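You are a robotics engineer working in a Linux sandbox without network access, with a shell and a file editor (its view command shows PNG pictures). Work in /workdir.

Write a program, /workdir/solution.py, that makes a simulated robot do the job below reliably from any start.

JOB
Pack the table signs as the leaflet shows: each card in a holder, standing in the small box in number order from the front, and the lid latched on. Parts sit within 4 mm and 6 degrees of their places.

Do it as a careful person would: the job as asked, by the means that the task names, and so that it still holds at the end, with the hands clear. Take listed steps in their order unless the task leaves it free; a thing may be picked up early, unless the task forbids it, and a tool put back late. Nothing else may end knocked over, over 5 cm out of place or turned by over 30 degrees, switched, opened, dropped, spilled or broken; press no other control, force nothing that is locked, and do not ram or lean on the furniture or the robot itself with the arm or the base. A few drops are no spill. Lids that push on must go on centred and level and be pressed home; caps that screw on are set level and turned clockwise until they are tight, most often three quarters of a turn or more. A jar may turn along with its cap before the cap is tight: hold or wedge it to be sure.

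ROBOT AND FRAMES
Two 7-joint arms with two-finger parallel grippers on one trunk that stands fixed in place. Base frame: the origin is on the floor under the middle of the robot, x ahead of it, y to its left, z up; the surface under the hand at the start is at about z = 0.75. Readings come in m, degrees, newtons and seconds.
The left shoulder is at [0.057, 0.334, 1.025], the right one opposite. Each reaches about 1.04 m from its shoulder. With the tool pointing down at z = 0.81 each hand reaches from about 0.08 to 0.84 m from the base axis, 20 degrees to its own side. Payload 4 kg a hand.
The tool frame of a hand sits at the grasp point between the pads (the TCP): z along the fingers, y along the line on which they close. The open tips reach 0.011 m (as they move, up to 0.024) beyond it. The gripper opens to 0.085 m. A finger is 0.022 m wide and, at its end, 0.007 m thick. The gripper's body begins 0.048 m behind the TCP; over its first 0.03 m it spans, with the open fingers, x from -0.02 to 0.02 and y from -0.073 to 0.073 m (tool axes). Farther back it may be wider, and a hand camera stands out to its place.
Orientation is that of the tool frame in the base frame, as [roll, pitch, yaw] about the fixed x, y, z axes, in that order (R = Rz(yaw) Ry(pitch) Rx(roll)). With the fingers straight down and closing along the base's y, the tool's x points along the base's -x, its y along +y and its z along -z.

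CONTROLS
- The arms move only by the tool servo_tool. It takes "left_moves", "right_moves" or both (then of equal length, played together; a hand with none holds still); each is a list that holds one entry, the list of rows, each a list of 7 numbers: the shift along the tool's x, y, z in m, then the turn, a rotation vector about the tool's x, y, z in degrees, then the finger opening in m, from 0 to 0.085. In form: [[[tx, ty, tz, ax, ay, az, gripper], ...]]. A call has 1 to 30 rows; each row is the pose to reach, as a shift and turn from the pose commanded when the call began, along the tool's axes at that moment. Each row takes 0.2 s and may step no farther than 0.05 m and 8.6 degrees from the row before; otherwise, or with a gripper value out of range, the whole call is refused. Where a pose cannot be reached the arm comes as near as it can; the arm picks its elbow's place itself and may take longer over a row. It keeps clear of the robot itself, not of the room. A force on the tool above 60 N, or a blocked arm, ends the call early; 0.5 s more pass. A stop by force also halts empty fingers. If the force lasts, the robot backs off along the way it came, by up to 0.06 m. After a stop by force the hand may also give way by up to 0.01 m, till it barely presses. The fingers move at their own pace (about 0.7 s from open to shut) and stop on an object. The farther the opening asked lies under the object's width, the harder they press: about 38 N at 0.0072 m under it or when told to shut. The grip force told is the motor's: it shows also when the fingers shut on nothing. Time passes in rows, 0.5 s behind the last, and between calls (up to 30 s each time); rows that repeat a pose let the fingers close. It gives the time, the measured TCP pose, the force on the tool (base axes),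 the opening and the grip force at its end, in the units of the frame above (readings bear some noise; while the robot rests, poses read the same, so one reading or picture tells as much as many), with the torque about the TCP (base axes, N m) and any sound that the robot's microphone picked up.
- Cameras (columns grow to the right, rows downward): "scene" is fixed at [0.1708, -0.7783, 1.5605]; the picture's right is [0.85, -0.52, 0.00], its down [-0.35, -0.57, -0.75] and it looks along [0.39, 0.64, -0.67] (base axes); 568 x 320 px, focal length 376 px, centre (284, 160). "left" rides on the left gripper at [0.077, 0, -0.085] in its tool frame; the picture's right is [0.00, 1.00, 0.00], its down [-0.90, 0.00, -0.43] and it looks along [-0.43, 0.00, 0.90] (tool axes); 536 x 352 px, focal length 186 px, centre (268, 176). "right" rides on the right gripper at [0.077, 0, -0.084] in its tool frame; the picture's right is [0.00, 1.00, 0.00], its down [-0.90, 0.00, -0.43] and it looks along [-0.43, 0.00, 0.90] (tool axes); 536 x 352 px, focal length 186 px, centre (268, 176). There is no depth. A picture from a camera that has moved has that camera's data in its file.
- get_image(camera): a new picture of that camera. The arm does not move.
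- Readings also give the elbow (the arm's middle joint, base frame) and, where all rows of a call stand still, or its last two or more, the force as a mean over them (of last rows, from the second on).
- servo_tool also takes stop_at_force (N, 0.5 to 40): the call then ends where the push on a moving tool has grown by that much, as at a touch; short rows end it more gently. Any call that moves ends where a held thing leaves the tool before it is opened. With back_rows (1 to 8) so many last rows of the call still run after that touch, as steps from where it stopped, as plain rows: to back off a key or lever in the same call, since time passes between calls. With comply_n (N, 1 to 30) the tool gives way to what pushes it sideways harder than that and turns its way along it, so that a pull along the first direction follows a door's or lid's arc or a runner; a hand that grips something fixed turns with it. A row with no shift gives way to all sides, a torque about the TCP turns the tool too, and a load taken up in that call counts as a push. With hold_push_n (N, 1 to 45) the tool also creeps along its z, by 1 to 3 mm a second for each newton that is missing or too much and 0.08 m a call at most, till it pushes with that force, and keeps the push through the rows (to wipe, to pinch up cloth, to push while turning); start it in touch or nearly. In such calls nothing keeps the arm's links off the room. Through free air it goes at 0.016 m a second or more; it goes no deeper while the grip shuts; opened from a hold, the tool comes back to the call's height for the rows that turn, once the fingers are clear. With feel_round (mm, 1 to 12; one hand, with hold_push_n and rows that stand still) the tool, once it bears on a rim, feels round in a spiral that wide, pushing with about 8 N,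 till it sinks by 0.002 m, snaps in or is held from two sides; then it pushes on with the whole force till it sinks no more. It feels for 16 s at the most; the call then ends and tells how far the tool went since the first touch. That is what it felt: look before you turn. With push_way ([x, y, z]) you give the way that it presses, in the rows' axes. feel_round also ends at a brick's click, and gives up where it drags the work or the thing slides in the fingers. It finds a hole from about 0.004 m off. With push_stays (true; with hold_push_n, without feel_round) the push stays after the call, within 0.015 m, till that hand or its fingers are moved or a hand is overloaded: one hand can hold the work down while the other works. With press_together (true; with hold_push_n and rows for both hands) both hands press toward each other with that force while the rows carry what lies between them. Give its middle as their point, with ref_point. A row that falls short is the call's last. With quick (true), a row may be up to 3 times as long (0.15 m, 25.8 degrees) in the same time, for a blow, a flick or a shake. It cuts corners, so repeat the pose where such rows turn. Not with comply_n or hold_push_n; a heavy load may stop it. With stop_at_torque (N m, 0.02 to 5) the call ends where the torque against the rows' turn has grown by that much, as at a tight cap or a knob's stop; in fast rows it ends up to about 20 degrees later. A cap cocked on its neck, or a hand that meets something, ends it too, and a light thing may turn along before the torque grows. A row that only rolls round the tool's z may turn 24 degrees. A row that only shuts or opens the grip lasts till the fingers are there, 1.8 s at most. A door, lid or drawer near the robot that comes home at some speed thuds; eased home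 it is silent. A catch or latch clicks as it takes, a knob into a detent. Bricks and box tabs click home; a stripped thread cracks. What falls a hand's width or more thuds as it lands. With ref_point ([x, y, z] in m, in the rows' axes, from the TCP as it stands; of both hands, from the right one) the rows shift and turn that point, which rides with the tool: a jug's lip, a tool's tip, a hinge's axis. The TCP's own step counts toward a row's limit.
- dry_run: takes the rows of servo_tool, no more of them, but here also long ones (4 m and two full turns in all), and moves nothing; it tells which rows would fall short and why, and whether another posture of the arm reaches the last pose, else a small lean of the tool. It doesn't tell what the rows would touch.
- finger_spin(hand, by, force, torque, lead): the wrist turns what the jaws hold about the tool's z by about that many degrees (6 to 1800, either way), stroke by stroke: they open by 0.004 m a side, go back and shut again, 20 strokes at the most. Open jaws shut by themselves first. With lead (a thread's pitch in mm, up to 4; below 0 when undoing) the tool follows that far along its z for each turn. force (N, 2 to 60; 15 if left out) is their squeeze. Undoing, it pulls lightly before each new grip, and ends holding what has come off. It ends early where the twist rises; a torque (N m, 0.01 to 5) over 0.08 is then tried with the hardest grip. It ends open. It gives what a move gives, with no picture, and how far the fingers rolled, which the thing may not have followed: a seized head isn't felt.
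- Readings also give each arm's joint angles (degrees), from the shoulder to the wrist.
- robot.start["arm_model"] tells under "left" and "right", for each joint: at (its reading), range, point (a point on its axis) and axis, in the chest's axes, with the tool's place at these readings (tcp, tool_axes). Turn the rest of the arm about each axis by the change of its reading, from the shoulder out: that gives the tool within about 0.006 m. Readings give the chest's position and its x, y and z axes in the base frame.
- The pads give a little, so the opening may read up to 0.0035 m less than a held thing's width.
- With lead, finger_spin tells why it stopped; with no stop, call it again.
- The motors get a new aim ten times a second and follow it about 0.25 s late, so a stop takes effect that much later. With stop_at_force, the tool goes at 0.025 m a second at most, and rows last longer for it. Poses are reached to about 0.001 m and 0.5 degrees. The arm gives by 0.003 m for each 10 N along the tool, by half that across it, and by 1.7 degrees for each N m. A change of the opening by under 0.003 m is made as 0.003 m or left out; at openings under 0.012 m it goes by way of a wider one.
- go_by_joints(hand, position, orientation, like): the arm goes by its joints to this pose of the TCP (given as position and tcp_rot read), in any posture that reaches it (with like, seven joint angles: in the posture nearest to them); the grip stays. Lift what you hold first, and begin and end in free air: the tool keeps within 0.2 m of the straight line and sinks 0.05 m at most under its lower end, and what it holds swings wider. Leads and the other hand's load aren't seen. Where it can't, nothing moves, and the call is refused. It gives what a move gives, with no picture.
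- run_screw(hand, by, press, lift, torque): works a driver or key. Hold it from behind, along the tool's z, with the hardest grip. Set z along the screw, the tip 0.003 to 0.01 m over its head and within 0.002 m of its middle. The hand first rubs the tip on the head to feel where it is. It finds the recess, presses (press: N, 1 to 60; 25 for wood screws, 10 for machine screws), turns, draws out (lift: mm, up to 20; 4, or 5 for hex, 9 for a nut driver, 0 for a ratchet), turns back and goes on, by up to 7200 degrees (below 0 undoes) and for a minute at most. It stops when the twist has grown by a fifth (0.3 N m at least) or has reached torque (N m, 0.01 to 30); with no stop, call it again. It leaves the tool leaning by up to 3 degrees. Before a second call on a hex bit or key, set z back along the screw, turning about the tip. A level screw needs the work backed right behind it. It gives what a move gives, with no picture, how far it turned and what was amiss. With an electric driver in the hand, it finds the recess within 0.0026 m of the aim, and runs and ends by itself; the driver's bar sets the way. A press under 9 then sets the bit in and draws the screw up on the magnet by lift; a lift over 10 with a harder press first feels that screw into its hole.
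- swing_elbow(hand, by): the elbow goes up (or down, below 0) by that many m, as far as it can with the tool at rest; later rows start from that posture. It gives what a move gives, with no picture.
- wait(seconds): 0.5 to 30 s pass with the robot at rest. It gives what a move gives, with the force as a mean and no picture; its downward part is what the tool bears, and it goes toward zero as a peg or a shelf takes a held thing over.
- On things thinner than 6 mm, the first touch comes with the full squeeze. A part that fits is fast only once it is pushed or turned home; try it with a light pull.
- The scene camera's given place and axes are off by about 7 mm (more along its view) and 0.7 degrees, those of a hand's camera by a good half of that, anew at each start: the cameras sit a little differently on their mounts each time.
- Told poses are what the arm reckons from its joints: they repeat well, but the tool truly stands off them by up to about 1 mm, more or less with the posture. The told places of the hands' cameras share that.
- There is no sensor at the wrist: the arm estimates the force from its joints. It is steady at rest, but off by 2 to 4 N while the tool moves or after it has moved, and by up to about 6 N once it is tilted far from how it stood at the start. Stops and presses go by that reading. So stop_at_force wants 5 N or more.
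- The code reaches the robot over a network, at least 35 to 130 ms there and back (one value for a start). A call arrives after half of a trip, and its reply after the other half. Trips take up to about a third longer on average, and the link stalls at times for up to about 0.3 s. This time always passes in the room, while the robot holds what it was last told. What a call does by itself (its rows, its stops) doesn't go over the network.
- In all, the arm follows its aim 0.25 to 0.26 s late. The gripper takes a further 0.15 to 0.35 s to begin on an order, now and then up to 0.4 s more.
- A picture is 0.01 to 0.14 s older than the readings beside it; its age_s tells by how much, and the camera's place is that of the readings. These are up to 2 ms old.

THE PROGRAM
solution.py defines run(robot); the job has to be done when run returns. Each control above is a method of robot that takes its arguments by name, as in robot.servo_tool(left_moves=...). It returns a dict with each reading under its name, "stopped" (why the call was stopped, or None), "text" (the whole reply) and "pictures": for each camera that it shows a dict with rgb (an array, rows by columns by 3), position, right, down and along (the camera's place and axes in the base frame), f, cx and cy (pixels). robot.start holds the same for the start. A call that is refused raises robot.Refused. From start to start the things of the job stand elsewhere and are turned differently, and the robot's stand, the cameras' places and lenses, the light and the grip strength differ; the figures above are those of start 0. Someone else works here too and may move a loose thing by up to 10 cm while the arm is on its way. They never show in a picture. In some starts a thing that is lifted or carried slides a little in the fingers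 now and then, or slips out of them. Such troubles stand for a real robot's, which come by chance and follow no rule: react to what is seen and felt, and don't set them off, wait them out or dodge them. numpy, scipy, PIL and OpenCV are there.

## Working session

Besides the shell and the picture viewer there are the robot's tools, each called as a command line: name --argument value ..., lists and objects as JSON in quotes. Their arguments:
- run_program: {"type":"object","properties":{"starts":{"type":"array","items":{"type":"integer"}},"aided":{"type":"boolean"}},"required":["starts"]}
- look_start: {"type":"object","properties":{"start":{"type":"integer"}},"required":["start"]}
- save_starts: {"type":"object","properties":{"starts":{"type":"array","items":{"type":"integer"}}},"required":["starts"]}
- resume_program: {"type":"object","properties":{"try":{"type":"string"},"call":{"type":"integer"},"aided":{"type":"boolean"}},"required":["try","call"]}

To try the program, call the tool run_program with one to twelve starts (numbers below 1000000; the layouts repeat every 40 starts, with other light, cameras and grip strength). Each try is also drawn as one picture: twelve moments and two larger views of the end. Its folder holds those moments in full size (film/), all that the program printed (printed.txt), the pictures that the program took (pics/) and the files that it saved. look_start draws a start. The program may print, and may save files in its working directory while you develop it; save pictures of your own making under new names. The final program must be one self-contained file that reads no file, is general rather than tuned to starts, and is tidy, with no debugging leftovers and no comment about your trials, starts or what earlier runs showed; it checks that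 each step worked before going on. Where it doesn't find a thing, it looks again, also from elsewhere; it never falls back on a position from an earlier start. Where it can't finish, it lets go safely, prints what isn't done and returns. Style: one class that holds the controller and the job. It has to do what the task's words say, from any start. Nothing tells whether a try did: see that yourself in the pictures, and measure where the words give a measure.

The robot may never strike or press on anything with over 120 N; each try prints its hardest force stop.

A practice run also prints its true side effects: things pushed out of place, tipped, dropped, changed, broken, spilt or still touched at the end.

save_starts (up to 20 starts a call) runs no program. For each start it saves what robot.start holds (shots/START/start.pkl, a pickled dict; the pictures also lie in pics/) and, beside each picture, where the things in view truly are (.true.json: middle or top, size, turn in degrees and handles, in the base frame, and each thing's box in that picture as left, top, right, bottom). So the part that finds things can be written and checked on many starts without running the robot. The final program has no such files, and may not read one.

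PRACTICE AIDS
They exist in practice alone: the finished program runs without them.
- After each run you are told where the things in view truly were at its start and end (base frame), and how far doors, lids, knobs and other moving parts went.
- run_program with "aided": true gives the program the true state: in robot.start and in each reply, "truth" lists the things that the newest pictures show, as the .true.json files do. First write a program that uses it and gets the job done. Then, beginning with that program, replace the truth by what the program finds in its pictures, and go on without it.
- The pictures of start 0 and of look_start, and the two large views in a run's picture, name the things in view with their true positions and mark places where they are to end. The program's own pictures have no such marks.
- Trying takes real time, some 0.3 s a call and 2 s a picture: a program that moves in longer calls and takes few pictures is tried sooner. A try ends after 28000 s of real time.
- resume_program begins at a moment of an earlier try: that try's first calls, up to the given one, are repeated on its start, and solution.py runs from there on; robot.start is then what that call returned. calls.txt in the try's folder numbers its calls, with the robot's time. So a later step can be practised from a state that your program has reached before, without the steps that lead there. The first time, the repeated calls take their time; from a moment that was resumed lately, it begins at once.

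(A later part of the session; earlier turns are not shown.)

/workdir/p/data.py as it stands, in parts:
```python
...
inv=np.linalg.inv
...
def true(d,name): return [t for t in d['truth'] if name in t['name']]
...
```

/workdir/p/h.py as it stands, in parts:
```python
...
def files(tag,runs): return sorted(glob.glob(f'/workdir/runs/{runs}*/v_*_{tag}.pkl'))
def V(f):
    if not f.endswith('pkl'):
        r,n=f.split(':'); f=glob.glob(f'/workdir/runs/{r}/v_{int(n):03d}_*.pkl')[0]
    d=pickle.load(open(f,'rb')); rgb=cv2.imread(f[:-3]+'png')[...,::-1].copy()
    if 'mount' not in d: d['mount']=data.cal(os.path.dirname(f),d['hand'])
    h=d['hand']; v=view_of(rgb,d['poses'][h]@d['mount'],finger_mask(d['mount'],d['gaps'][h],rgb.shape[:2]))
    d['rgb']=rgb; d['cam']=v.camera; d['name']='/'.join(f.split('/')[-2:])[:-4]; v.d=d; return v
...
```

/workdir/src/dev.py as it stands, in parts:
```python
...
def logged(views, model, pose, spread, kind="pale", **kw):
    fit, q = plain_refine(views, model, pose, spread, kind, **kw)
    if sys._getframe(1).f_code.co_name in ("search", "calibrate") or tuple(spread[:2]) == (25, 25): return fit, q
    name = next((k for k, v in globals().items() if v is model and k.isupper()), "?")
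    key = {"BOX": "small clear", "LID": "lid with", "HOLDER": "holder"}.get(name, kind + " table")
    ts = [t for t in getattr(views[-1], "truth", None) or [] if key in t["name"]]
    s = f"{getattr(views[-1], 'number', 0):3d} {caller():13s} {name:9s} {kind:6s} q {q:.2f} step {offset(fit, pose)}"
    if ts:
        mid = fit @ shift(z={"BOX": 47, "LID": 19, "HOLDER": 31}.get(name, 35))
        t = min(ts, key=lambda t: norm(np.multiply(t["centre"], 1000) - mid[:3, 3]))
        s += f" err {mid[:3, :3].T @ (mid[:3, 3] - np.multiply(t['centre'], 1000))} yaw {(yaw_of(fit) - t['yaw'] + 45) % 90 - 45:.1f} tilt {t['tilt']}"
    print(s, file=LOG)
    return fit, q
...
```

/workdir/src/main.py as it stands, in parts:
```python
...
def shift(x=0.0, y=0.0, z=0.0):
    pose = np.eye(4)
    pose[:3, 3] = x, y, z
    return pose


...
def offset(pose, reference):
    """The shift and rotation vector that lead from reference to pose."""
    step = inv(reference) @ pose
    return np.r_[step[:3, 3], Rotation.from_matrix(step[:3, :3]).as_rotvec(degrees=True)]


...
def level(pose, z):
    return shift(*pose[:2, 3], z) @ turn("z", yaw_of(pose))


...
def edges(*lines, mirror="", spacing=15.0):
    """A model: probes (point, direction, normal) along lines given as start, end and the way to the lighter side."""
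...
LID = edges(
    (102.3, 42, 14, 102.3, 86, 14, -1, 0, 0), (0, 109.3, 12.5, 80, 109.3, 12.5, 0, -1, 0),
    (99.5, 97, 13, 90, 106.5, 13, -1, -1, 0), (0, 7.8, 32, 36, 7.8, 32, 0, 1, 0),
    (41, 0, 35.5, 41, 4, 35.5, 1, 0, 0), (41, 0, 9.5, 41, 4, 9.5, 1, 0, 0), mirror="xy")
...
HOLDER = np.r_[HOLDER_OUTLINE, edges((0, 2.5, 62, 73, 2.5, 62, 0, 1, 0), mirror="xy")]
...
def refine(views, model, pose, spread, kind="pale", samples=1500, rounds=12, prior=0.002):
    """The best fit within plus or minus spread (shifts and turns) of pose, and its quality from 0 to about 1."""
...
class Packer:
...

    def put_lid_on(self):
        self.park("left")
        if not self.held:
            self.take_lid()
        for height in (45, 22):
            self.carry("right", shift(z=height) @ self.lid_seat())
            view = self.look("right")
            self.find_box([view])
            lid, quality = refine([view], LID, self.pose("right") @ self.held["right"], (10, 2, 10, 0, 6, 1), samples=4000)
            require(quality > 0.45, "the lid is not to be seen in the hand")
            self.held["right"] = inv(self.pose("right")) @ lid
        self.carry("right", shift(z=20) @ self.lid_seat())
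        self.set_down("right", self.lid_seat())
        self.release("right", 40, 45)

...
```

```bash
cd /workdir/p; cat > t26.py <<'E'
from h import *
def heldof(d):
    x=d['held'].get(d['hand']); return x[1] if isinstance(x,tuple) else x
np.set_printoptions(precision=2)
fs=files('put_lid_on','03[45]')+files('lidover','02[67]')+files('liddown','02[67]')+files('lidheld','02[67]')
OY=(0,109.3,12.5,80,109.3,12.5,0,-1,0);HS=(0,7.8,32,36,7.8,32,0,1,0);HE=(41,0,35.5,41,4,35.5,1,0,0);HF=(41,0,9.5,41,4,9.5,1,0,0)
MS=dict(lid=LID,noend=np.r_[edges(OY,HS,mirror='xy'),edges(HE,HF,mirror='xy',spacing=1)],both=np.r_[LID,edges(HE,HF,mirror='xy',spacing=0.6)],top=np.r_[LID,edges(HE,mirror='xy',spacing=0.3)])
R={k:[] for k in MS}
for f in fs:
    v=V(f);d=v.d;t=true(d,'lid with')[0]
    P=d['poses']['right']@heldof(d);c=np.multiply(t['centre'],1000)
    if norm((P@shift(z=19))[:3,3]-c)>20: continue
    for k,M in MS.items():
        p,q=refine([v],M,P,(10,2,12,0,5,0.5),samples=3000);m=p@shift(z=19)
        R[k].append(np.r_[m[:3,:3].T@(m[:3,3]-c),offset(p,level(p,0))[4],q])
for k,E in R.items():
    E=np.array(E);print(k,len(E),E.mean(0),E.std(0),np.abs(E).max(0),E[:,-1].min(),(np.abs(E[:,0])>2).sum())
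E
python t26.py
cat > t27.py <<'E'
from h import *
def heldof(d):
    x=d['held'].get(d['hand']); return x[1] if isinstance(x,tuple) else x
fs=files('fill_bay','03[45]')+files('over','026')+files('held','027')
E=[]
for f in fs:
    v=V(f);d=v.d;H=heldof(d)
    if H is None: continue
    G=inv(H);G[1,3]=0;P=d['poses'][d['hand']]@inv(G);mid=P@shift(z=31)
    t=min(true(d,'holder'),key=lambda t:norm(np.multiply(t['centre'],1000)-mid[:3,3]))
    e=mid[:3,:3].T@(np.multiply(t['centre'],1000)-mid[:3,3])
    if norm(e)>30: continue
    p,q=refine([v],HOLDER,P@shift(z=-8),(8,0,13,0,6,0),samples=2500);o=offset(p@shift(z=31),mid)
    p0,q0=refine([v],HOLDER,P,(1.5,0.5,1.5,0,1,0),samples=200,rounds=4)
    E.append(np.r_[o[:3]-e,q,q0,norm(e)])
    if norm(e)>3 or norm(o[:3])>3: print(d['name'][4:],'z',round(P[2,3]),'true',e,'fit',o[[0,2,4]],'q %.2f q0 %.2f'%(q,q0))
E=np.array(E);print(len(E),E.mean(0),E.std(0),np.percentile(E[:,3:5],[0,5,50],axis=0).round(2).T*100)
E
python t27.py
```

```text
lid 59 [-0.22  0.03  0.16  0.6   0.65] [0.97 0.74 0.88 0.56 0.05] [3.58 2.07 2.33 2.17 0.77] 0.5468872785568237 3
noend 59 [ 0.28 -0.07  0.55  1.63  0.67] [1.01 0.71 1.08 1.25 0.03] [3.47 1.92 6.82 5.2  0.75] 0.5926185250282288 4
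both 59 [ 0.54 -0.05  0.86  1.66  0.68] [0.67 0.65 1.05 1.14 0.03] [3.4  1.51 6.78 5.19 0.74] 0.6085160374641418 3
top 59 [-1.66  0.06  0.45 -0.1   0.74] [3.09 0.64 1.43 1.76 0.04] [7.72 1.71 6.21 5.2  0.8 ] 0.5896554589271545 44
start0/v_007_fill_bay z 867 true [ 0.1 -0.6 -0.1] fit [-0.3 -5.9 -0.1] q 0.70 q0 0.71
start0/v_008_fill_bay z 774 true [-0.4 -0.5 -0.4] fit [-0.3 -6.  -0. ] q 0.72 q0 0.73
start0/v_016_fill_bay z 774 true [-0.2  0.4  0.2] fit [ 4.1 -3.8 -1.8] q 0.64 q0 0.55
start0/v_023_fill_bay z 865 true [-0.1  0.1  0. ] fit [ 3.5 -9.2 -1.7] q 0.52 q0 0.56
start0/v_031_fill_bay z 865 true [-0.3 -0.1 -0.6] fit [-0.1 -7.  -0. ] q 0.56 q0 0.50
start0/v_032_fill_bay z 770 true [-0.   0.1 -0.7] fit [ 2.7 -6.9 -4.7] q 0.62 q0 0.67
start40/v_007_fill_bay z 869 true [ 1.3 -0.5  0.6] fit [ 3.1 -0.1  1.9] q 0.61 q0 0.59
start40/v_008_fill_bay z 775 true [  1.2  -0.6 -19.9] fit [ 2.7  3.7 -3.8] q 0.26 q0 0.21
start40/v_018_fill_bay z 775 true [ 1.3  0.2 -0.1] fit [ 3.2 -5.9 -3.5] q 0.60 q0 0.57
start40/v_030_fill_bay z 865 true [ 1.  -0.6 -0. ] fit [ 1.   3.1 -2.3] q 0.60 q0 0.55
start40/v_031_fill_bay z 771 true [ 1.8 -0.3  0.7] fit [ 2.7  5.  -3. ] q 0.64 q0 0.57
start40/v_038_fill_bay z 866 true [ 1.5 -0.2 -3.7] fit [ 4.1 -7.2  3. ] q 0.52 q0 0.44
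start40/v_039_fill_bay z 772 true [ 0.9  0.  -3.8] fit [ 0.8 -3.9  1.7] q 0.64 q0 0.48
start81/v_009_fill_bay z 870 true [-0.5  0.1 -0. ] fit [ 1.3 -4.2  2.2] q 0.59 q0 0.61
start81/v_010_fill_bay z 775 true [0.  0.3 0.6] fit [ 0.2 -3.8  0.6] q 0.58 q0 0.59
start81/v_015_fill_bay z 871 true [ 0.2  0.3 -0.3] fit [-0.3 -3.   0.6] q 0.49 q0 0.49
start81/v_016_fill_bay z 775 true [ 0.7 -0.2  0.5] fit [ 3.1 -5.4 -2.8] q 0.57 q0 0.48
start81/v_021_fill_bay z 866 true [0.1 0.  0.7] fit [ 2.1 -2.8 -1.6] q 0.52 q0 0.47
start81/v_022_fill_bay z 771 true [0.3 0.2 0.6] fit [ 3.7 -8.  -2.6] q 0.55 q0 0.48
start82/v_009_fill_bay z 869 true [-0.3 -0.5 -0.1] fit [-0.4 -3.  -0.5] q 0.65 q0 0.64
start82/v_015_fill_bay z 870 true [-0.1  0.8 -6.1] fit [ 2.6 -3.2  4.6] q 0.65 q0 0.61
start82/v_016_fill_bay z 775 true [ 0.   0.4 -4.6] fit [ 0.4 -9.2  0.6] q 0.62 q0 0.59
start82/v_022_fill_bay z 771 true [-0.8 -0.7  0.2] fit [ 3.5  2.3 -2.8] q 0.60 q0 0.60
start82/v_027_fill_bay z 866 true [ -0.4  -0.3 -15.5] fit [ -0.5 -15.9   0. ] q 0.59 q0 0.26
start83/v_010_fill_bay z 775 true [-0.3 -0.2  0.7] fit [ 3.4 -3.9 -3.6] q 0.58 q0 0.65
start83/v_015_fill_bay z 870 true [-0.7 -0.5  0.4] fit [ 1.3 -4.2  1.6] q 0.59 q0 0.60
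start83/v_016_fill_bay z 777 true [-0.3  0.2 -0.3] fit [ 0.9 -4.1  0.1] q 0.59 q0 0.65
start83/v_021_fill_bay z 867 true [-0.5 -0.  -0.2] fit [ 4.9 -5.8 -0.8] q 0.52 q0 0.50
start83/v_022_fill_bay z 772 true [0.4 0.3 0.6] fit [ 4.3 -0.7 -0.5] q 0.55 q0 0.57
start83/v_027_fill_bay z 866 true [ 0.2 -0.4 -1.2] fit [-1.3 -7.7 -6. ] q 0.41 q0 0.38
start83/v_028_fill_bay z 772 true [ 1.1 -0.4 -1.1] fit [ 1.6 -6.   0. ] q 0.50 q0 0.47
start84/v_010_fill_bay z 774 true [1.  0.5 0.8] fit [ 0.6 -3.6  2.6] q 0.65 q0 0.61
start84/v_022_fill_bay z 772 true [0.5 0.9 0.7] fit [ 0.8 -3.9  2.7] q 0.53 q0 0.50
start84/v_027_fill_bay z 867 true [0.8 0.4 0.1] fit [ 1.4 -3.5  2. ] q 0.44 q0 0.41
start84/v_028_fill_bay z 772 true [0.2 0.3 0.4] fit [ 2.6 -4.6 -5.1] q 0.51 q0 0.48
start85/v_015_fill_bay z 869 true [1.1 0.3 0.4] fit [ 3.6 -0.3  4.4] q 0.59 q0 0.57
start85/v_027_fill_bay z 865 true [ 0.6 -0.3  0.1] fit [  3.4 -11.4  -0.4] q 0.45 q0 0.44
start85/v_028_fill_bay z 771 true [1.  0.6 0.4] fit [ 3.6 -6.9  0.4] q 0.48 q0 0.52
start86/v_016_fill_bay z 775 true [-0.2 -0.   0.5] fit [ 4.  -5.4 -1.5] q 0.57 q0 0.51
start86/v_022_fill_bay z 771 true [-0.2 -0.4 -0.3] fit [ 1.1 -3.   3.8] q 0.55 q0 0.56
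start86/v_027_fill_bay z 866 true [ 0.2  0.1 -0.8] fit [ 3.1  0.9 -1.1] q 0.53 q0 0.48
start86/v_028_fill_bay z 771 true [ 0.5 -0.  -1.4] fit [ 4.3 -8.8 -1.6] q 0.51 q0 0.56
start87/v_015_fill_bay z 869 true [ 0.8 -0.8  0.7] fit [-2.1 -7.9 -5.3] q 0.59 q0 0.55
start87/v_016_fill_bay z 776 true [ 0.8 -0.2  0.5] fit [-2.1 -7.9 -5.2] q 0.56 q0 0.56
start87/v_021_fill_bay z 867 true [-0.   0.6  0.2] fit [ 5.3 -6.  -0.8] q 0.53 q0 0.50
start87/v_022_fill_bay z 771 true [0.8 0.6 0.6] fit [ 5.2  5.  -0.8] q 0.59 q0 0.56
start87/v_027_fill_bay z 866 true [-0.5 -0.2  0.3] fit [ 2.  -2.7  3. ] q 0.47 q0 0.48
start88/v_010_fill_bay z 774 true [-0.2 -0.3  0.5] fit [ 3.2  3.3 -3. ] q 0.57 q0 0.54
start88/v_015_fill_bay z 869 true [-0.2 -1.6 -2.3] fit [-4.1 -5.6  0.6] q 0.55 q0 0.51
start88/v_016_fill_bay z 776 true [-0.4 -1.1 -3. ] fit [ 3.6 -3.6 -1.8] q 0.57 q0 0.46
start88/v_028_fill_bay z 772 true [ 0.1 -1.2  0.2] fit [ 1.2 -4.   1. ] q 0.50 q0 0.50
start89/v_009_fill_bay z 869 true [  5.6  -0.3 -18. ] fit [  3.9 -17.   -2.1] q 0.59 q0 0.27
start89/v_010_fill_bay z 783 true [  7.2   0.3 -17.5] fit [  9.3 -19.9   3.8] q 0.48 q0 0.23
start89/v_023_fill_bay z 868 true [  0.   -0.4 -14.9] fit [  0.7 -19.9   1.7] q 0.53 q0 0.31
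start89/v_024_fill_bay z 794 true [  0.2 -13.1 -11.1] fit [ 2.3  5.  -2.3] q 0.17 q0 0.12
start89/v_037_fill_bay z 868 true [0.5 0.1 0. ] fit [-0.  -4.2 -0.1] q 0.60 q0 0.61
start89/v_042_fill_bay z 870 true [-1.2 -0.7 13.4] fit [-1.9  5.   0. ] q 0.59 q0 0.51
start90/v_009_fill_bay z 869 true [ 1.   0.2 -0.3] fit [ 3.1 -1.4  5.4] q 0.61 q0 0.56
start90/v_016_fill_bay z 774 true [1.  0.3 1. ] fit [ 4.2 -6.3 -2. ] q 0.63 q0 0.54
start90/v_027_fill_bay z 866 true [0.4 0.  0.2] fit [ 3.  -5.8  2.4] q 0.61 q0 0.57
start90/v_028_fill_bay z 771 true [ 0.9  0.2 -0.4] fit [ 3.6 -8.  -1.7] q 0.56 q0 0.50
start91/v_009_fill_bay z 869 true [-0.8 -0.7  1.7] fit [-3.6 -6.3 -6. ] q 0.61 q0 0.60
start91/v_010_fill_bay z 775 true [ 0.1 -0.4  0.3] fit [-3.9 -6.6 -6. ] q 0.60 q0 0.60
start91/v_015_fill_bay z 869 true [ 0.5  0.1 -0.6] fit [ 4.3 -1.4  4.5] q 0.59 q0 0.58
start91/v_016_fill_bay z 775 true [0.2 0.3 0.4] fit [ 1.5 -3.5  1.5] q 0.56 q0 0.57
start91/v_021_fill_bay z 866 true [-0.6  0.1  0. ] fit [ 3.3 -2.4 -1.2] q 0.56 q0 0.52
start91/v_022_fill_bay z 772 true [-0.  -0.   0.5] fit [ 4.3  3.  -1.6] q 0.61 q0 0.58
start94/v_015_fill_bay z 870 true [-0.7 -0.3  0.2] fit [ 3.4 -1.7  5.2] q 0.64 q0 0.56
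start94/v_021_fill_bay z 866 true [  3.7   3.6 -16.4] fit [  4.7 -14.1  -1.2] q 0.42 q0 0.23
start94/v_022_fill_bay z 777 true [  3.8   2.4 -15.3] fit [  6.8 -11.9  -2.2] q 0.49 q0 0.29
start94/v_038_fill_bay z 866 true [-1.5 -0.2 -0.3] fit [-0.1 -4.8  0.4] q 0.60 q0 0.62
start94/v_039_fill_bay z 778 true [-1.4 -0.3  5.8] fit [-0.7  3.5  0.6] q 0.63 q0 0.64
start43/v_019_over z 866 true [-0.4  0.6 -0.4] fit [-0.5 -4.1  0.7] q 0.54 q0 0.58
start43/v_025_over z 867 true [-0.   0.7 -0.6] fit [ 5.9 -0.8  3.5] q 0.47 q0 0.50
start51/v_025_over z 862 true [-1.5  1.5 -1.8] fit [-1.4 -5.7  0.7] q 0.63 q0 0.50
start51/v_031_over z 865 true [-0.2 -0.1  0.9] fit [ 4.5 -1.7  5.2] q 0.44 q0 0.47
start54/v_007_over z 868 true [-0.3 -0.3 -0.8] fit [ 2.7 -1.4  4.4] q 0.63 q0 0.62
start54/v_013_over z 870 true [-0.7 -1.1 -0.1] fit [ 3.9 -1.6  4.6] q 0.67 q0 0.58
start54/v_019_over z 866 true [ 0.7 -0.6  0. ] fit [ 3.3 -2.   1.7] q 0.56 q0 0.51
start54/v_025_over z 863 true [-0.9  0.3  0.4] fit [ 3.3 -6.6  2.6] q 0.66 q0 0.70
start59/v_013_over z 868 true [-0.4  0.5 -1. ] fit [ 0.8 -3.8  1.5] q 0.59 q0 0.59
start59/v_019_over z 863 true [-0.5  0.6 -0.6] fit [-1.8 -3.5 -0.7] q 0.62 q0 0.55
start71/v_019_over z 866 true [ 0.1 -0.1  0.1] fit [-1.3 -3.3 -3.1] q 0.49 q0 0.50
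start71/v_025_over z 866 true [ 0.3 -0.4 -1.2] fit [ 2.2 -4.   3.2] q 0.54 q0 0.47
start44/v_034_held z 867 true [ 0.5 -0.1  0.6] fit [ 0.8 -5.9  0.6] q 0.63 q0 0.67
start47/v_018_held z 868 true [-0.   0.1 -0.9] fit [ 3.  -1.1  4.4] q 0.59 q0 0.63
start49/v_024_held z 870 true [ 0.  -0.4 -0.3] fit [ 0.5 -8.7  0.2] q 0.60 q0 0.70
start50/v_018_held z 868 true [ 0.6 -0.7 -0. ] fit [ 0.9 -3.4 -0.2] q 0.64 q0 0.65
start50/v_024_held z 868 true [ 0.6 -0.1  0.8] fit [ 2.6 -3.4  0.9] q 0.67 q0 0.69
start55/v_012_held z 867 true [-0.5  0.4 -0.3] fit [ 0.2 -4.9  0.2] q 0.72 q0 0.72
179 [ 0.9  0.1 -1.8  0.6  0.6  1.8] [1.8 1.1 3.7 0.1 0.1 3.6] [[17. 47. 60.]
 [12. 40. 59.]]
```

```bash
cd /workdir; wc -l src/main.py src/dev.py; sed -n 1,420p src/main.py
```

```text
  839 src/main.py
   75 src/dev.py
  914 total
"""Packs the four table signs into the small box in number order and latches the lid on.

Lengths are in millimetres, angles in degrees, and poses are 4 x 4 matrices in the base frame. A thing's frame lies
in the middle of its foot, z up. Things are found by fitting models of their edges to the hand cameras' pictures.
"""
from itertools import cycle, product, takewhile
from types import SimpleNamespace

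import cv2
import numpy as np
from numpy.linalg import inv, norm
from scipy.spatial.transform import Rotation

SIDE = {"left": 1, "right": -1}
OTHER = {"left": "right", "right": "left"}
TABLE = 750.0
CLEAR = 925.0  # a hand travels with its TCP at least this high
OPEN = 85.0
TIP = 24.0  # how far the shut fingers reach beyond the TCP
REACH = (303.0, 722.0)  # from the shoulder to the wrist
FOCAL, CENTRE = 186.2, (267.5, 175.5)
ATTEMPTS = 7

BAYS = {"red": -61.5, "yellow": -20.5, "green": 20.5, "blue": 61.5}  # cards 1 to 4, from the front of the box
VIEWPOINTS = (((510, 310, 1070), (450, 140, 1070)), ((560, 250, 1050), (520, 120, 1040)),
              ((530, 380, 1050), (440, 180, 1030)))


# Geometry


def shift(x=0.0, y=0.0, z=0.0):
    pose = np.eye(4)
    pose[:3, 3] = x, y, z
    return pose


def turn(axes, degrees):
    pose = np.eye(4)
    pose[:3, :3] = Rotation.from_euler(axes, degrees, degrees=True).as_matrix()
    return pose


def nudges(steps):
    """Poses for rows of a shift and a rotation vector."""
    steps = np.array(steps, float)
    poses = np.tile(np.eye(4), (len(steps), 1, 1))
    poses[:, :3, 3] = steps[:, :3]
    poses[:, :3, :3] = Rotation.from_rotvec(steps[:, 3:], degrees=True).as_matrix()
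    return poses


def offset(pose, reference):
    """The shift and rotation vector that lead from reference to pose."""
    step = inv(reference) @ pose
    return np.r_[step[:3, 3], Rotation.from_matrix(step[:3, :3]).as_rotvec(degrees=True)]


def apart(pose, other):
    return norm((pose - other)[:3, 3])


def yaw_of(pose):
    return np.degrees(np.arctan2(pose[1, 0], pose[0, 0]))


def level(pose, z):
    return shift(*pose[:2, 3], z) @ turn("z", yaw_of(pose))


def facing(pose, heading):
    """Of the two frames that fit a thing with two like ends, the one whose x is nearer to heading."""
    return pose if np.cos(np.radians(yaw_of(pose) - heading)) >= 0 else pose @ turn("z", 180)


def tool(heading=0.0, lean=0.0):
    """The tool pointing down with its camera toward heading, the fingers leaning that way."""
    return turn("ZY", (heading, -lean)) @ turn("x", 180)


def pinch(height, lean, along=0.0):
    """The tool, in a thing's frame, with the shut fingertips at this height on the thing's xz plane."""
    return shift(along, 0, height) @ tool(0, lean) @ shift(z=-TIP)


def attitude(pose):
    """A tool pose as place, tilt and heading: blending these never winds the wrist the wrong way round."""
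    rotation = Rotation.from_matrix(pose[:3, :3] * (1, -1, -1))
    heading = 2 * np.degrees(np.arctan2(*rotation.as_quat(canonical=True)[2:]))
    tilt = (Rotation.from_euler("z", -heading, degrees=True) * rotation).as_rotvec(degrees=True)
    return np.r_[pose[:3, 3], tilt[:2], heading]


def from_attitude(values):
    return shift(*values[:3]) @ turn("z", values[5]) @ nudges([(0, 0, 0, *values[3:5], 0)])[0] @ tool()


def stretch(hand, pose):
    """The way from the shoulder to the wrist."""
    return (pose @ (0, 0, -309.5, 1))[:3] - (60, 330 * SIDE[hand], 1025)


def reaches(hand, *poses):
    return all(REACH[0] <= norm(stretch(hand, pose)) <= REACH[1] for pose in poses)


def within_reach(hand, pose):
    """The nearest pose at the same height that the hand reaches."""
    x, y, z = stretch(hand, pose)
    scale = np.sqrt(np.clip(x * x + y * y + z * z, REACH[0] ** 2, REACH[1] ** 2) - z * z) / np.hypot(x, y) - 1
    return shift(x * scale, y * scale) @ pose


def gripper_balls(opening):
    """Balls (middle, radius) that cover the gripper, its camera and the wrist."""
    half = opening / 2
    balls = np.array([(0, 8 + half, 13, 12), (0, 20 + half, -27, 16), (0, 36 + 0.7 * half, -45, 18),
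                      (0, 50 + 0.4 * half, -62, 18), (-42, 0, -95, 23), (85, 0, -100, 24), (58, 30, -152, 26),
                      (0, 0, -120, 42), (0, 0, -180, 42), (0, 0, -240, 45), (0, 0, -310, 55)])
    return np.r_[balls, balls * (1, -1, 1, 1)]


def clearance(balls, pose, blocks):
    """The least room between balls that ride with pose and blocks (frame, half sizes)."""
    least = np.inf
    for where, size in blocks:
        relative = inv(where) @ pose
        middles = np.abs(balls[:, :3] @ relative[:3, :3].T + relative[:3, 3])
        least = min(least, (norm(np.maximum(middles - size, 0), axis=1) - balls[:, 3]).min())
    return least


HOLDER_BALLS = np.array([(x, 0, 5, 20) for x in range(-60, 61, 15)], float)


# Vision


def edges(*lines, mirror="", spacing=15.0):
    """A model: probes (point, direction, normal) along lines given as start, end and the way to the lighter side."""
    probes = []
    for line in lines:
        start, end, light = np.reshape(line, (3, 3)).astype(float)
        count = 3 + int(norm(end - start) / spacing)
        probes += [(start + (end - start) * (k + 0.5) / count, end - start, light) for k in range(count)]
    probes = np.array(probes)
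    for axis in mirror:
        probes = np.r_[probes, probes * [-1 if name == axis else 1 for name in "xyz"]]
    normals = np.cross(probes[:, 1], probes[:, 2])
    probes[:, 2] = normals / norm(normals, axis=1, keepdims=True)
    return np.dstack([probes, np.tile((1, 0, 0), (len(probes), 1))]).astype(np.float32)


FINGERS = edges(
    (9.8, -46.5, 8.7, 9.6, -43.3, 9.0, 1, 0, 0), (6.6, -42.7, 10.8, -5.3, -42.7, 10.9, 0, 1, 0),
    (-10.9, -42.6, -0.1, -11.0, -42.7, -22.9, 0, 1, 0), (6.7, -56.0, -22.7, 6.7, -55.9, -1.5, 1, -1, 0),
    (6.8, -66.2, -33.0, 6.7, -61.0, -31.1, 1, 0, 1), (12.0, -71.3, -59.5, 11.6, -74.2, -39.0, 1, -1, 0),
    (-12.0, -61.9, -41.7, -11.9, -60.7, -50.7, -1, 1, 0), (17.0, -33.9, -62.2, 16.8, -40.3, -54.7, 0, -1, -1),
    (16.4, -31.8, -46.4, 16.6, -21.7, -58.2, 0, 1, 1), (9.7, -14.1, -48.3, 9.7, -7.5, -48.4, 0, 0, 1),
    (9.7, -5.8, -49.0, 9.7, -1.7, -50.1, 0, 0, 1), mirror="y", spacing=4)
BOX = edges(
    (104.5, 0, 93, 104.5, 78, 93, -1, 0, 0), (48, 98.3, 93, 84, 98.3, 93, 0, -1, 0),
    (102.5, 87, 93, 93.5, 96.3, 93, -1, -1, 0), (91, 0, 93, 91, 74, 93, 1, 0, 0), (0, 85, 93, 80, 85, 93, 0, 1, 0),
    (41, 90, 79, 41, 108, 79, 1, 0, 0), (48, 90, 79, 48, 108, 79, -1, 0, 0),
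    (0, 79.5, 14, 63, 79.5, 14, 0, -1, 0), mirror="xy")
LID = edges(
    (102.3, 42, 14, 102.3, 86, 14, -1, 0, 0), (0, 109.3, 12.5, 80, 109.3, 12.5, 0, -1, 0),
    (99.5, 97, 13, 90, 106.5, 13, -1, -1, 0), (0, 7.8, 32, 36, 7.8, 32, 0, 1, 0),
    (41, 0, 35.5, 41, 4, 35.5, 1, 0, 0), (41, 0, 9.5, 41, 4, 9.5, 1, 0, 0), mirror="xy")
HOLDER_OUTLINE = edges(
    (0, 18.3, 4, 73, 18.3, 4, 0, -1, 0), (74, 0, 4.5, 74, 17, 4.5, -1, 0, 0), (0, 4.5, 62, 73, 4.5, 62, 0, -1, 0),
    (74.3, 0, 10, 74.3, 0, 58, -1, 0, 0), (74.5, 0, 62, 74.5, 3.5, 62, -1, 0, 0), mirror="xy")
HOLDER = np.r_[HOLDER_OUTLINE, edges((0, 2.5, 62, 73, 2.5, 62, 0, 1, 0), mirror="xy")]
CARD_HEADER = edges(
    (0, 0, 70.3, 69, 0, 70.3, 0, 0, -1), (0, 0, 56, 69, 0, 56, 0, 0, 1), (70, 0, 57, 70, 0, 69, -1, 0, 0), mirror="x")
CARD_TOP = np.r_[CARD_HEADER, edges(
    (0, 1.1, 70, 69, 1.1, 70, 0, -1, 0), (70, 0, 70, 70, 0.5, 70, -1, 0, 0), mirror="xy")]
CARD_FACE = np.r_[CARD_HEADER, edges(
    (0, 0, 4.7, 69, 0, 4.7, 0, 0, -1), (0, 0, -0.2, 69, 0, -0.2, 0, 0, 1), (70, 0, 1, 70, 0, 4, -1, 0, 0), mirror="x")]
LYING = shift(35, 0, 1) @ turn("z", -90) @ turn("x", 90)  # a card in a level frame whose x runs from header to foot
CARD_FLAT = CARD_FACE @ LYING.T.astype(np.float32)
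LATCH_CORNERS = np.array([(38.5, -3, -1.5), (38.5, 2.5, -1.5), (37.5, -13, 29), (39, -1.5, 31), (21, 13, 23)])

random = np.random.default_rng(0)


def outline(camera, corners, shape, zoom=1):
    """The picture's mask of the convex body whose corners are given for positive x and mirrored."""
    seen = (np.r_[corners, np.multiply(corners, (-1, 1, 1))] - camera[:3, 3]) @ camera[:3, :3]
    pixels = (CENTRE + FOCAL * seen[:, :2] / seen[:, 2:] + 0.5) * zoom - 0.5
    return cv2.fillConvexPoly(np.zeros(shape, np.uint8), cv2.convexHull(np.rint(pixels).astype(np.int32)), 1)


def finger_mask(mount, gap, shape):
    """1 where the camera sees past the fingers."""
    half = gap / 2
    tip = TIP - 13 * (half / 42.5) ** 2.7
    knuckle = [(11, half, tip - 38), (8, half + 23, tip - 42)]
    parts = ([(11, half, tip), (11, half + 8, tip), (8, half + 15, tip - 14)] + knuckle,
             [(12, 62 + 0.3 * half, tip - 80.5 + 0.6 * half), (17, 8 + 0.35 * half, -56)] + knuckle,
             [(11, 0, -47), (11, 40, -47), (22, 40, -70), (22, 0, -70)])
    hidden = sum(outline(mount, np.multiply(part, (1, side, 1)), shape) for part in parts for side in (1, -1))
    return cv2.erode(np.float32(hidden == 0), np.ones((7, 7), np.uint8), borderValue=0)


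def view_of(rgb, camera, clear):
    return SimpleNamespace(rgb=rgb.astype(np.float32), camera=camera, clear=clear, slopes={})


def shade(view, kind):
    """The picture as one channel in which pale plastic, anything bright or one card's colour is light."""
    light = np.log(view.rgb + 15)
    if kind == "pale":
        return light[..., 2]
    if kind == "bright":
        return light.max(2)
    lit = light[light[..., 1] > np.median(light[..., 1])]
    r, g, b = (light - np.median(lit - lit[:, 1:2], axis=0)).transpose(2, 0, 1)
    excess = {"red": r - np.maximum(g, b), "yellow": np.minimum(r, g) - b,
              "green": 2 * (g - np.maximum(r, b)), "blue": 1.5 * (b - np.maximum(r, g))}[kind]
    return 0.25 * np.maximum(excess, 0)


def slopes(view, kind, blur):
    """The gradient over its local strength, and as a third channel where it counts."""
    if (kind, blur) not in view.slopes:
        gy, gx = np.gradient(cv2.GaussianBlur(shade(view, kind), (0, 0), blur))
        strength = 1.5 * np.sqrt(cv2.GaussianBlur(gx * gx + gy * gy, (0, 0), 2 * blur + 1) + (0.012 / blur) ** 2)
        view.slopes[kind, blur] = np.dstack([gx / strength, gy / strength, np.ones_like(gx)]) * view.clear[..., None]
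    return view.slopes[kind, blur]


def responses(view, model, poses, kind, blur):
    """For each pose and probe: how well the picture shows that edge, and how far it could."""
    relative = (inv(view.camera) @ poses)[:, :3].astype(np.float32).transpose(1, 0, 2)
    point, along, normal = (relative @ model[:, k].T for k in range(3))
    depth = np.maximum(point[2], 1)
    side = np.clip(10 * (point * normal).sum(0) / norm(point, axis=0), -1, 1)
    across = point[1] * along[2] - point[2] * along[1], point[2] * along[0] - point[0] * along[2]
    slope = cv2.remap(slopes(view, kind, blur), FOCAL * point[0] / depth + CENTRE[0],
                      FOCAL * point[1] / depth + CENTRE[1], cv2.INTER_LINEAR)
    found = (slope[..., 0] * across[0] + slope[..., 1] * across[1]) * side / (np.hypot(*across) + 1e-6)
    return found, slope[..., 2] * np.abs(side)


def score(views, model, poses, kind, blur):
    parts = np.array_split(poses, len(poses) // 1000 + 1)
    return np.concatenate([sum(responses(view, model, part, kind, blur)[0].mean(1) for view in views)
                           for part in parts])


def refine(views, model, pose, spread, kind="pale", samples=1500, rounds=12, prior=0.002):
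    """The best fit within plus or minus spread (shifts and turns) of pose, and its quality from 0 to about 1."""
    steps = random.uniform(-1, 1, (samples, 6))
    steps[0] = 0
    for k in range(rounds):
        marks = score(views, model, pose @ nudges(steps * spread), kind, 1.6 if k < 2 else 0.8)
        best = steps[np.argsort(prior * (steps ** 2).sum(1) - marks)[:max(40 - 3 * k, 20)]]
        a, b, c = best[random.integers(len(best), size=(3, 250))]
        bred = a + (b - c) * random.random((250, 1)) + random.normal(size=a.shape) * 0.15 * 0.7 ** k
        steps = np.r_[best, np.clip(bred, -1, 1)]
    pose = pose @ nudges(best[:1] * spread)[0]
    found, visible = np.sum([responses(view, model, pose[None], kind, 0.8) for view in views], axis=(0, 2, 3))
    return pose, found / max(visible, 0.2 * len(model))


def search(views, model, middle, span, turns, kind="pale", count=3):
    """Fits, best first, from all over a level rectangle (half sizes span) and turned by up to turns degrees."""
    grid = np.meshgrid(np.arange(-span[0], span[0], 6), np.arange(-span[1], span[1], 6), np.arange(-turns, turns, 5))
    x, y, yaw = (axis.ravel() for axis in grid)
    steps = np.c_[x, y, np.zeros((len(x), 3)), yaw]
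    mixed = random.permutation(model)
    for probes, keep in ((20, 20000), (60, 2000), (len(model), 2000)):
        parts = np.array_split(steps, len(steps) // 20000 + 1)
        marks = np.concatenate([score(views, mixed[:probes], middle @ nudges(part), kind, 1.6) for part in parts])
        steps = steps[np.argsort(-marks)[:keep]]
    fits = []
    while len(steps) and len(fits) < count:
        fits.append(refine(views, model, middle @ nudges(steps[:1])[0], (9, 9, 0, 0, 0, 6), kind, samples=500))
        steps = steps[norm((steps - steps[0])[:, :2], axis=1) > 20]
    return sorted(fits, key=lambda fit: -fit[1])


def locate(views, model, guess, least, name, kind="pale", fine=(3, 3, 4, 0, 0, 1.5)):
    """The pose of a thing that should stand about at guess."""
    rough, _ = refine(views, model, guess, (25, 25, 0, 0, 0, 8), kind, samples=4000)
    pose, quality = refine(views, model, rough, fine, kind)
    require(quality > least, f"the {name} is not where it was seen")
    return pose


def calibrate(rgb):
    """Where a hand's camera truly sits in the tool frame, from its picture of the open fingers."""
    nominal = shift(76.8, 0, -84.6) @ turn("xyz", (-25.5, 0, 90))
    views = [view_of(rgb, nominal, np.ones(rgb.shape[:2], np.float32))]
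    rough, _ = refine(views, FINGERS, np.eye(4), (13, 13, 13, 0, 0, 0), samples=20000, rounds=4)
    fingers, _ = refine(views, FINGERS, rough, (2, 2, 2, 1.2, 1.2, 1.2), rounds=18, prior=0.01)
    return inv(fingers) @ nominal


def latch_angle(view, box, hand):
    """How far the black latch on that hand's side stands open, by its silhouette."""
    bright = view.rgb.max(2)
    dark = cv2.resize(np.clip(2.2 - 4 * bright / np.percentile(bright, 75), -1, 1), None, fx=3, fy=3)
    hinge = box @ turn("z", 90 - 90 * SIDE[hand]) @ shift(0, 107.5, 74)

    def darkness(angle):
        return dark[outline(inv(hinge @ turn("x", -angle)) @ view.camera, LATCH_CORNERS, dark.shape, 3) > 0].sum()

    return max(range(-6, 168, 2), key=darkness)


def require(condition, trouble):
    if not condition:
        raise RuntimeError(trouble)


class Packer:
    """The controller and the job. A step that goes wrong raises RuntimeError and is tried again after a new look."""

    def __init__(self, robot):
        self.robot = robot
        self.state = dict(robot.start)
        self.mount = {hand: calibrate(robot.start["pictures"][hand]["rgb"]) for hand in SIDE}
        self.aim = {hand: self.pose(hand) for hand in SIDE}
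        self.opening = dict.fromkeys(SIDE, OPEN)
        self.held = {}  # for a hand that holds something, that thing's pose in the tool frame
        self.clicks = 0
        self.viewpoints = cycle(VIEWPOINTS)
        self.overview = []
        self.inspection = {}  # views into the box since the hands last moved
        self.box = None
        self.holders = []
        self.cards = {}  # the cards that stand in the rack
        self.slots = {}  # the holders that stand in their bays, in the box's frame

    # Readings and motion

    def note(self, reply):
        self.state.update(reply)
        self.clicks += reply["text"].count("click")
        return reply

    def pose(self, hand):
        return shift(*np.multiply(self.state[hand + "_position"], 1000)) @ turn("xyz", self.state[hand + "_tcp_rot"])

    def gap(self, hand):
        return self.state[hand + "_finger_gap"] * 1000

    def force(self, hand):
        return np.array(self.state[hand + "_force"])

    def look(self, hand):
        """A picture taken with the hand at rest."""
        for _ in range(3):
            before = self.pose(hand)
            rgb = self.note(self.robot.get_image(camera=hand))["pictures"][hand]["rgb"]
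            if norm(offset(self.pose(hand), before) * (1, 1, 1, 3, 3, 3)) < 0.8:
                break
        clear = finger_mask(self.mount[hand], self.gap(hand), rgb.shape[:2])
        return view_of(rgb, self.pose(hand) @ self.mount[hand], clear)

    def path(self, hand, poses, step):
        """Poses, one for each row, that lead from the hand's aim through the given ones."""
        rows = [self.aim[hand]]
        for pose in poses:
            start, end = attitude(rows[-1]), attitude(pose)
            count = int(max(norm((end - start)[:3]) / step, norm((end - start)[3:]) / 6)) + 1
            for count in range(count, 4 * count + 4):
                leg = [within_reach(hand, from_attitude(values)) for values in np.linspace(start, end, count + 1)[1:]]
                if max(map(apart, rows[-1:] + leg, leg)) < 48:
                    break
            rows += leg
        return rows[1:]

    def play(self, paths, pressing=False, **options):
        """Runs hands through paths of equal length; False if a touch that was to be expected ended them."""
        for first in range(0, max(map(len, paths.values())), 30):
            moves = {}
            for hand, poses in paths.items():
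                steps = np.array([offset(pose, self.aim[hand]) for pose in poses[first:first + 30]])
                rows = np.c_[steps[:, :3] / 1000, steps[:, 3:], np.full(len(steps), self.opening[hand] / 1000)]
                moves[hand + "_moves"] = [rows.tolist()]
            self.inspection = {}
            stopped = self.note(self.robot.servo_tool(**moves, **options))["stopped"]
            for hand, poses in paths.items():
                self.settle(hand, poses[first:first + 30][-1], stopped, pressing)
            for hand in list(self.held):
                if self.gap(hand) < 0.6:
                    del self.held[hand]
                    raise RuntimeError(f"the {hand} hand lost what it held")
            if stopped:
                require(pressing or "stop_at_force" in options, stopped)
                return False
        return True

    def settle(self, hand, goal, stopped, pressing):
        """Keeps track of the pose commanded, from which the next call's rows count."""
        if not (stopped or pressing) and apart(self.pose(hand), goal) > 3:
            self.note(self.robot.wait(seconds=0.5))
        miss = offset(self.pose(hand), goal)
        share = 1.0 if stopped else 0.0 if pressing else 1.0 if norm(miss[:3]) > 3 else 0.3
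        self.aim[hand] = goal @ nudges([miss * share])[0]
        require(stopped or pressing or norm(miss[:3]) < 20, f"the {hand} arm fell short")

    def move(self, hand, *poses, step=40, **options):
        return self.play({hand: self.path(hand, poses, step)}, **options)

    def fingers(self, hand, opening):
        self.opening[hand] = opening
        self.play({hand: [self.aim[hand]]})

    def rise(self, hand, height=CLEAR):
        if self.aim[hand][2, 3] < height - 25:
            self.move(hand, shift(z=height - self.aim[hand][2, 3]) @ self.aim[hand], step=30)

    def travel(self, hand, pose, opening=OPEN):
        """Goes up, across and down to pose, or as near to it as the hand reaches."""
        self.rise(hand)
        if hand not in self.held:
```

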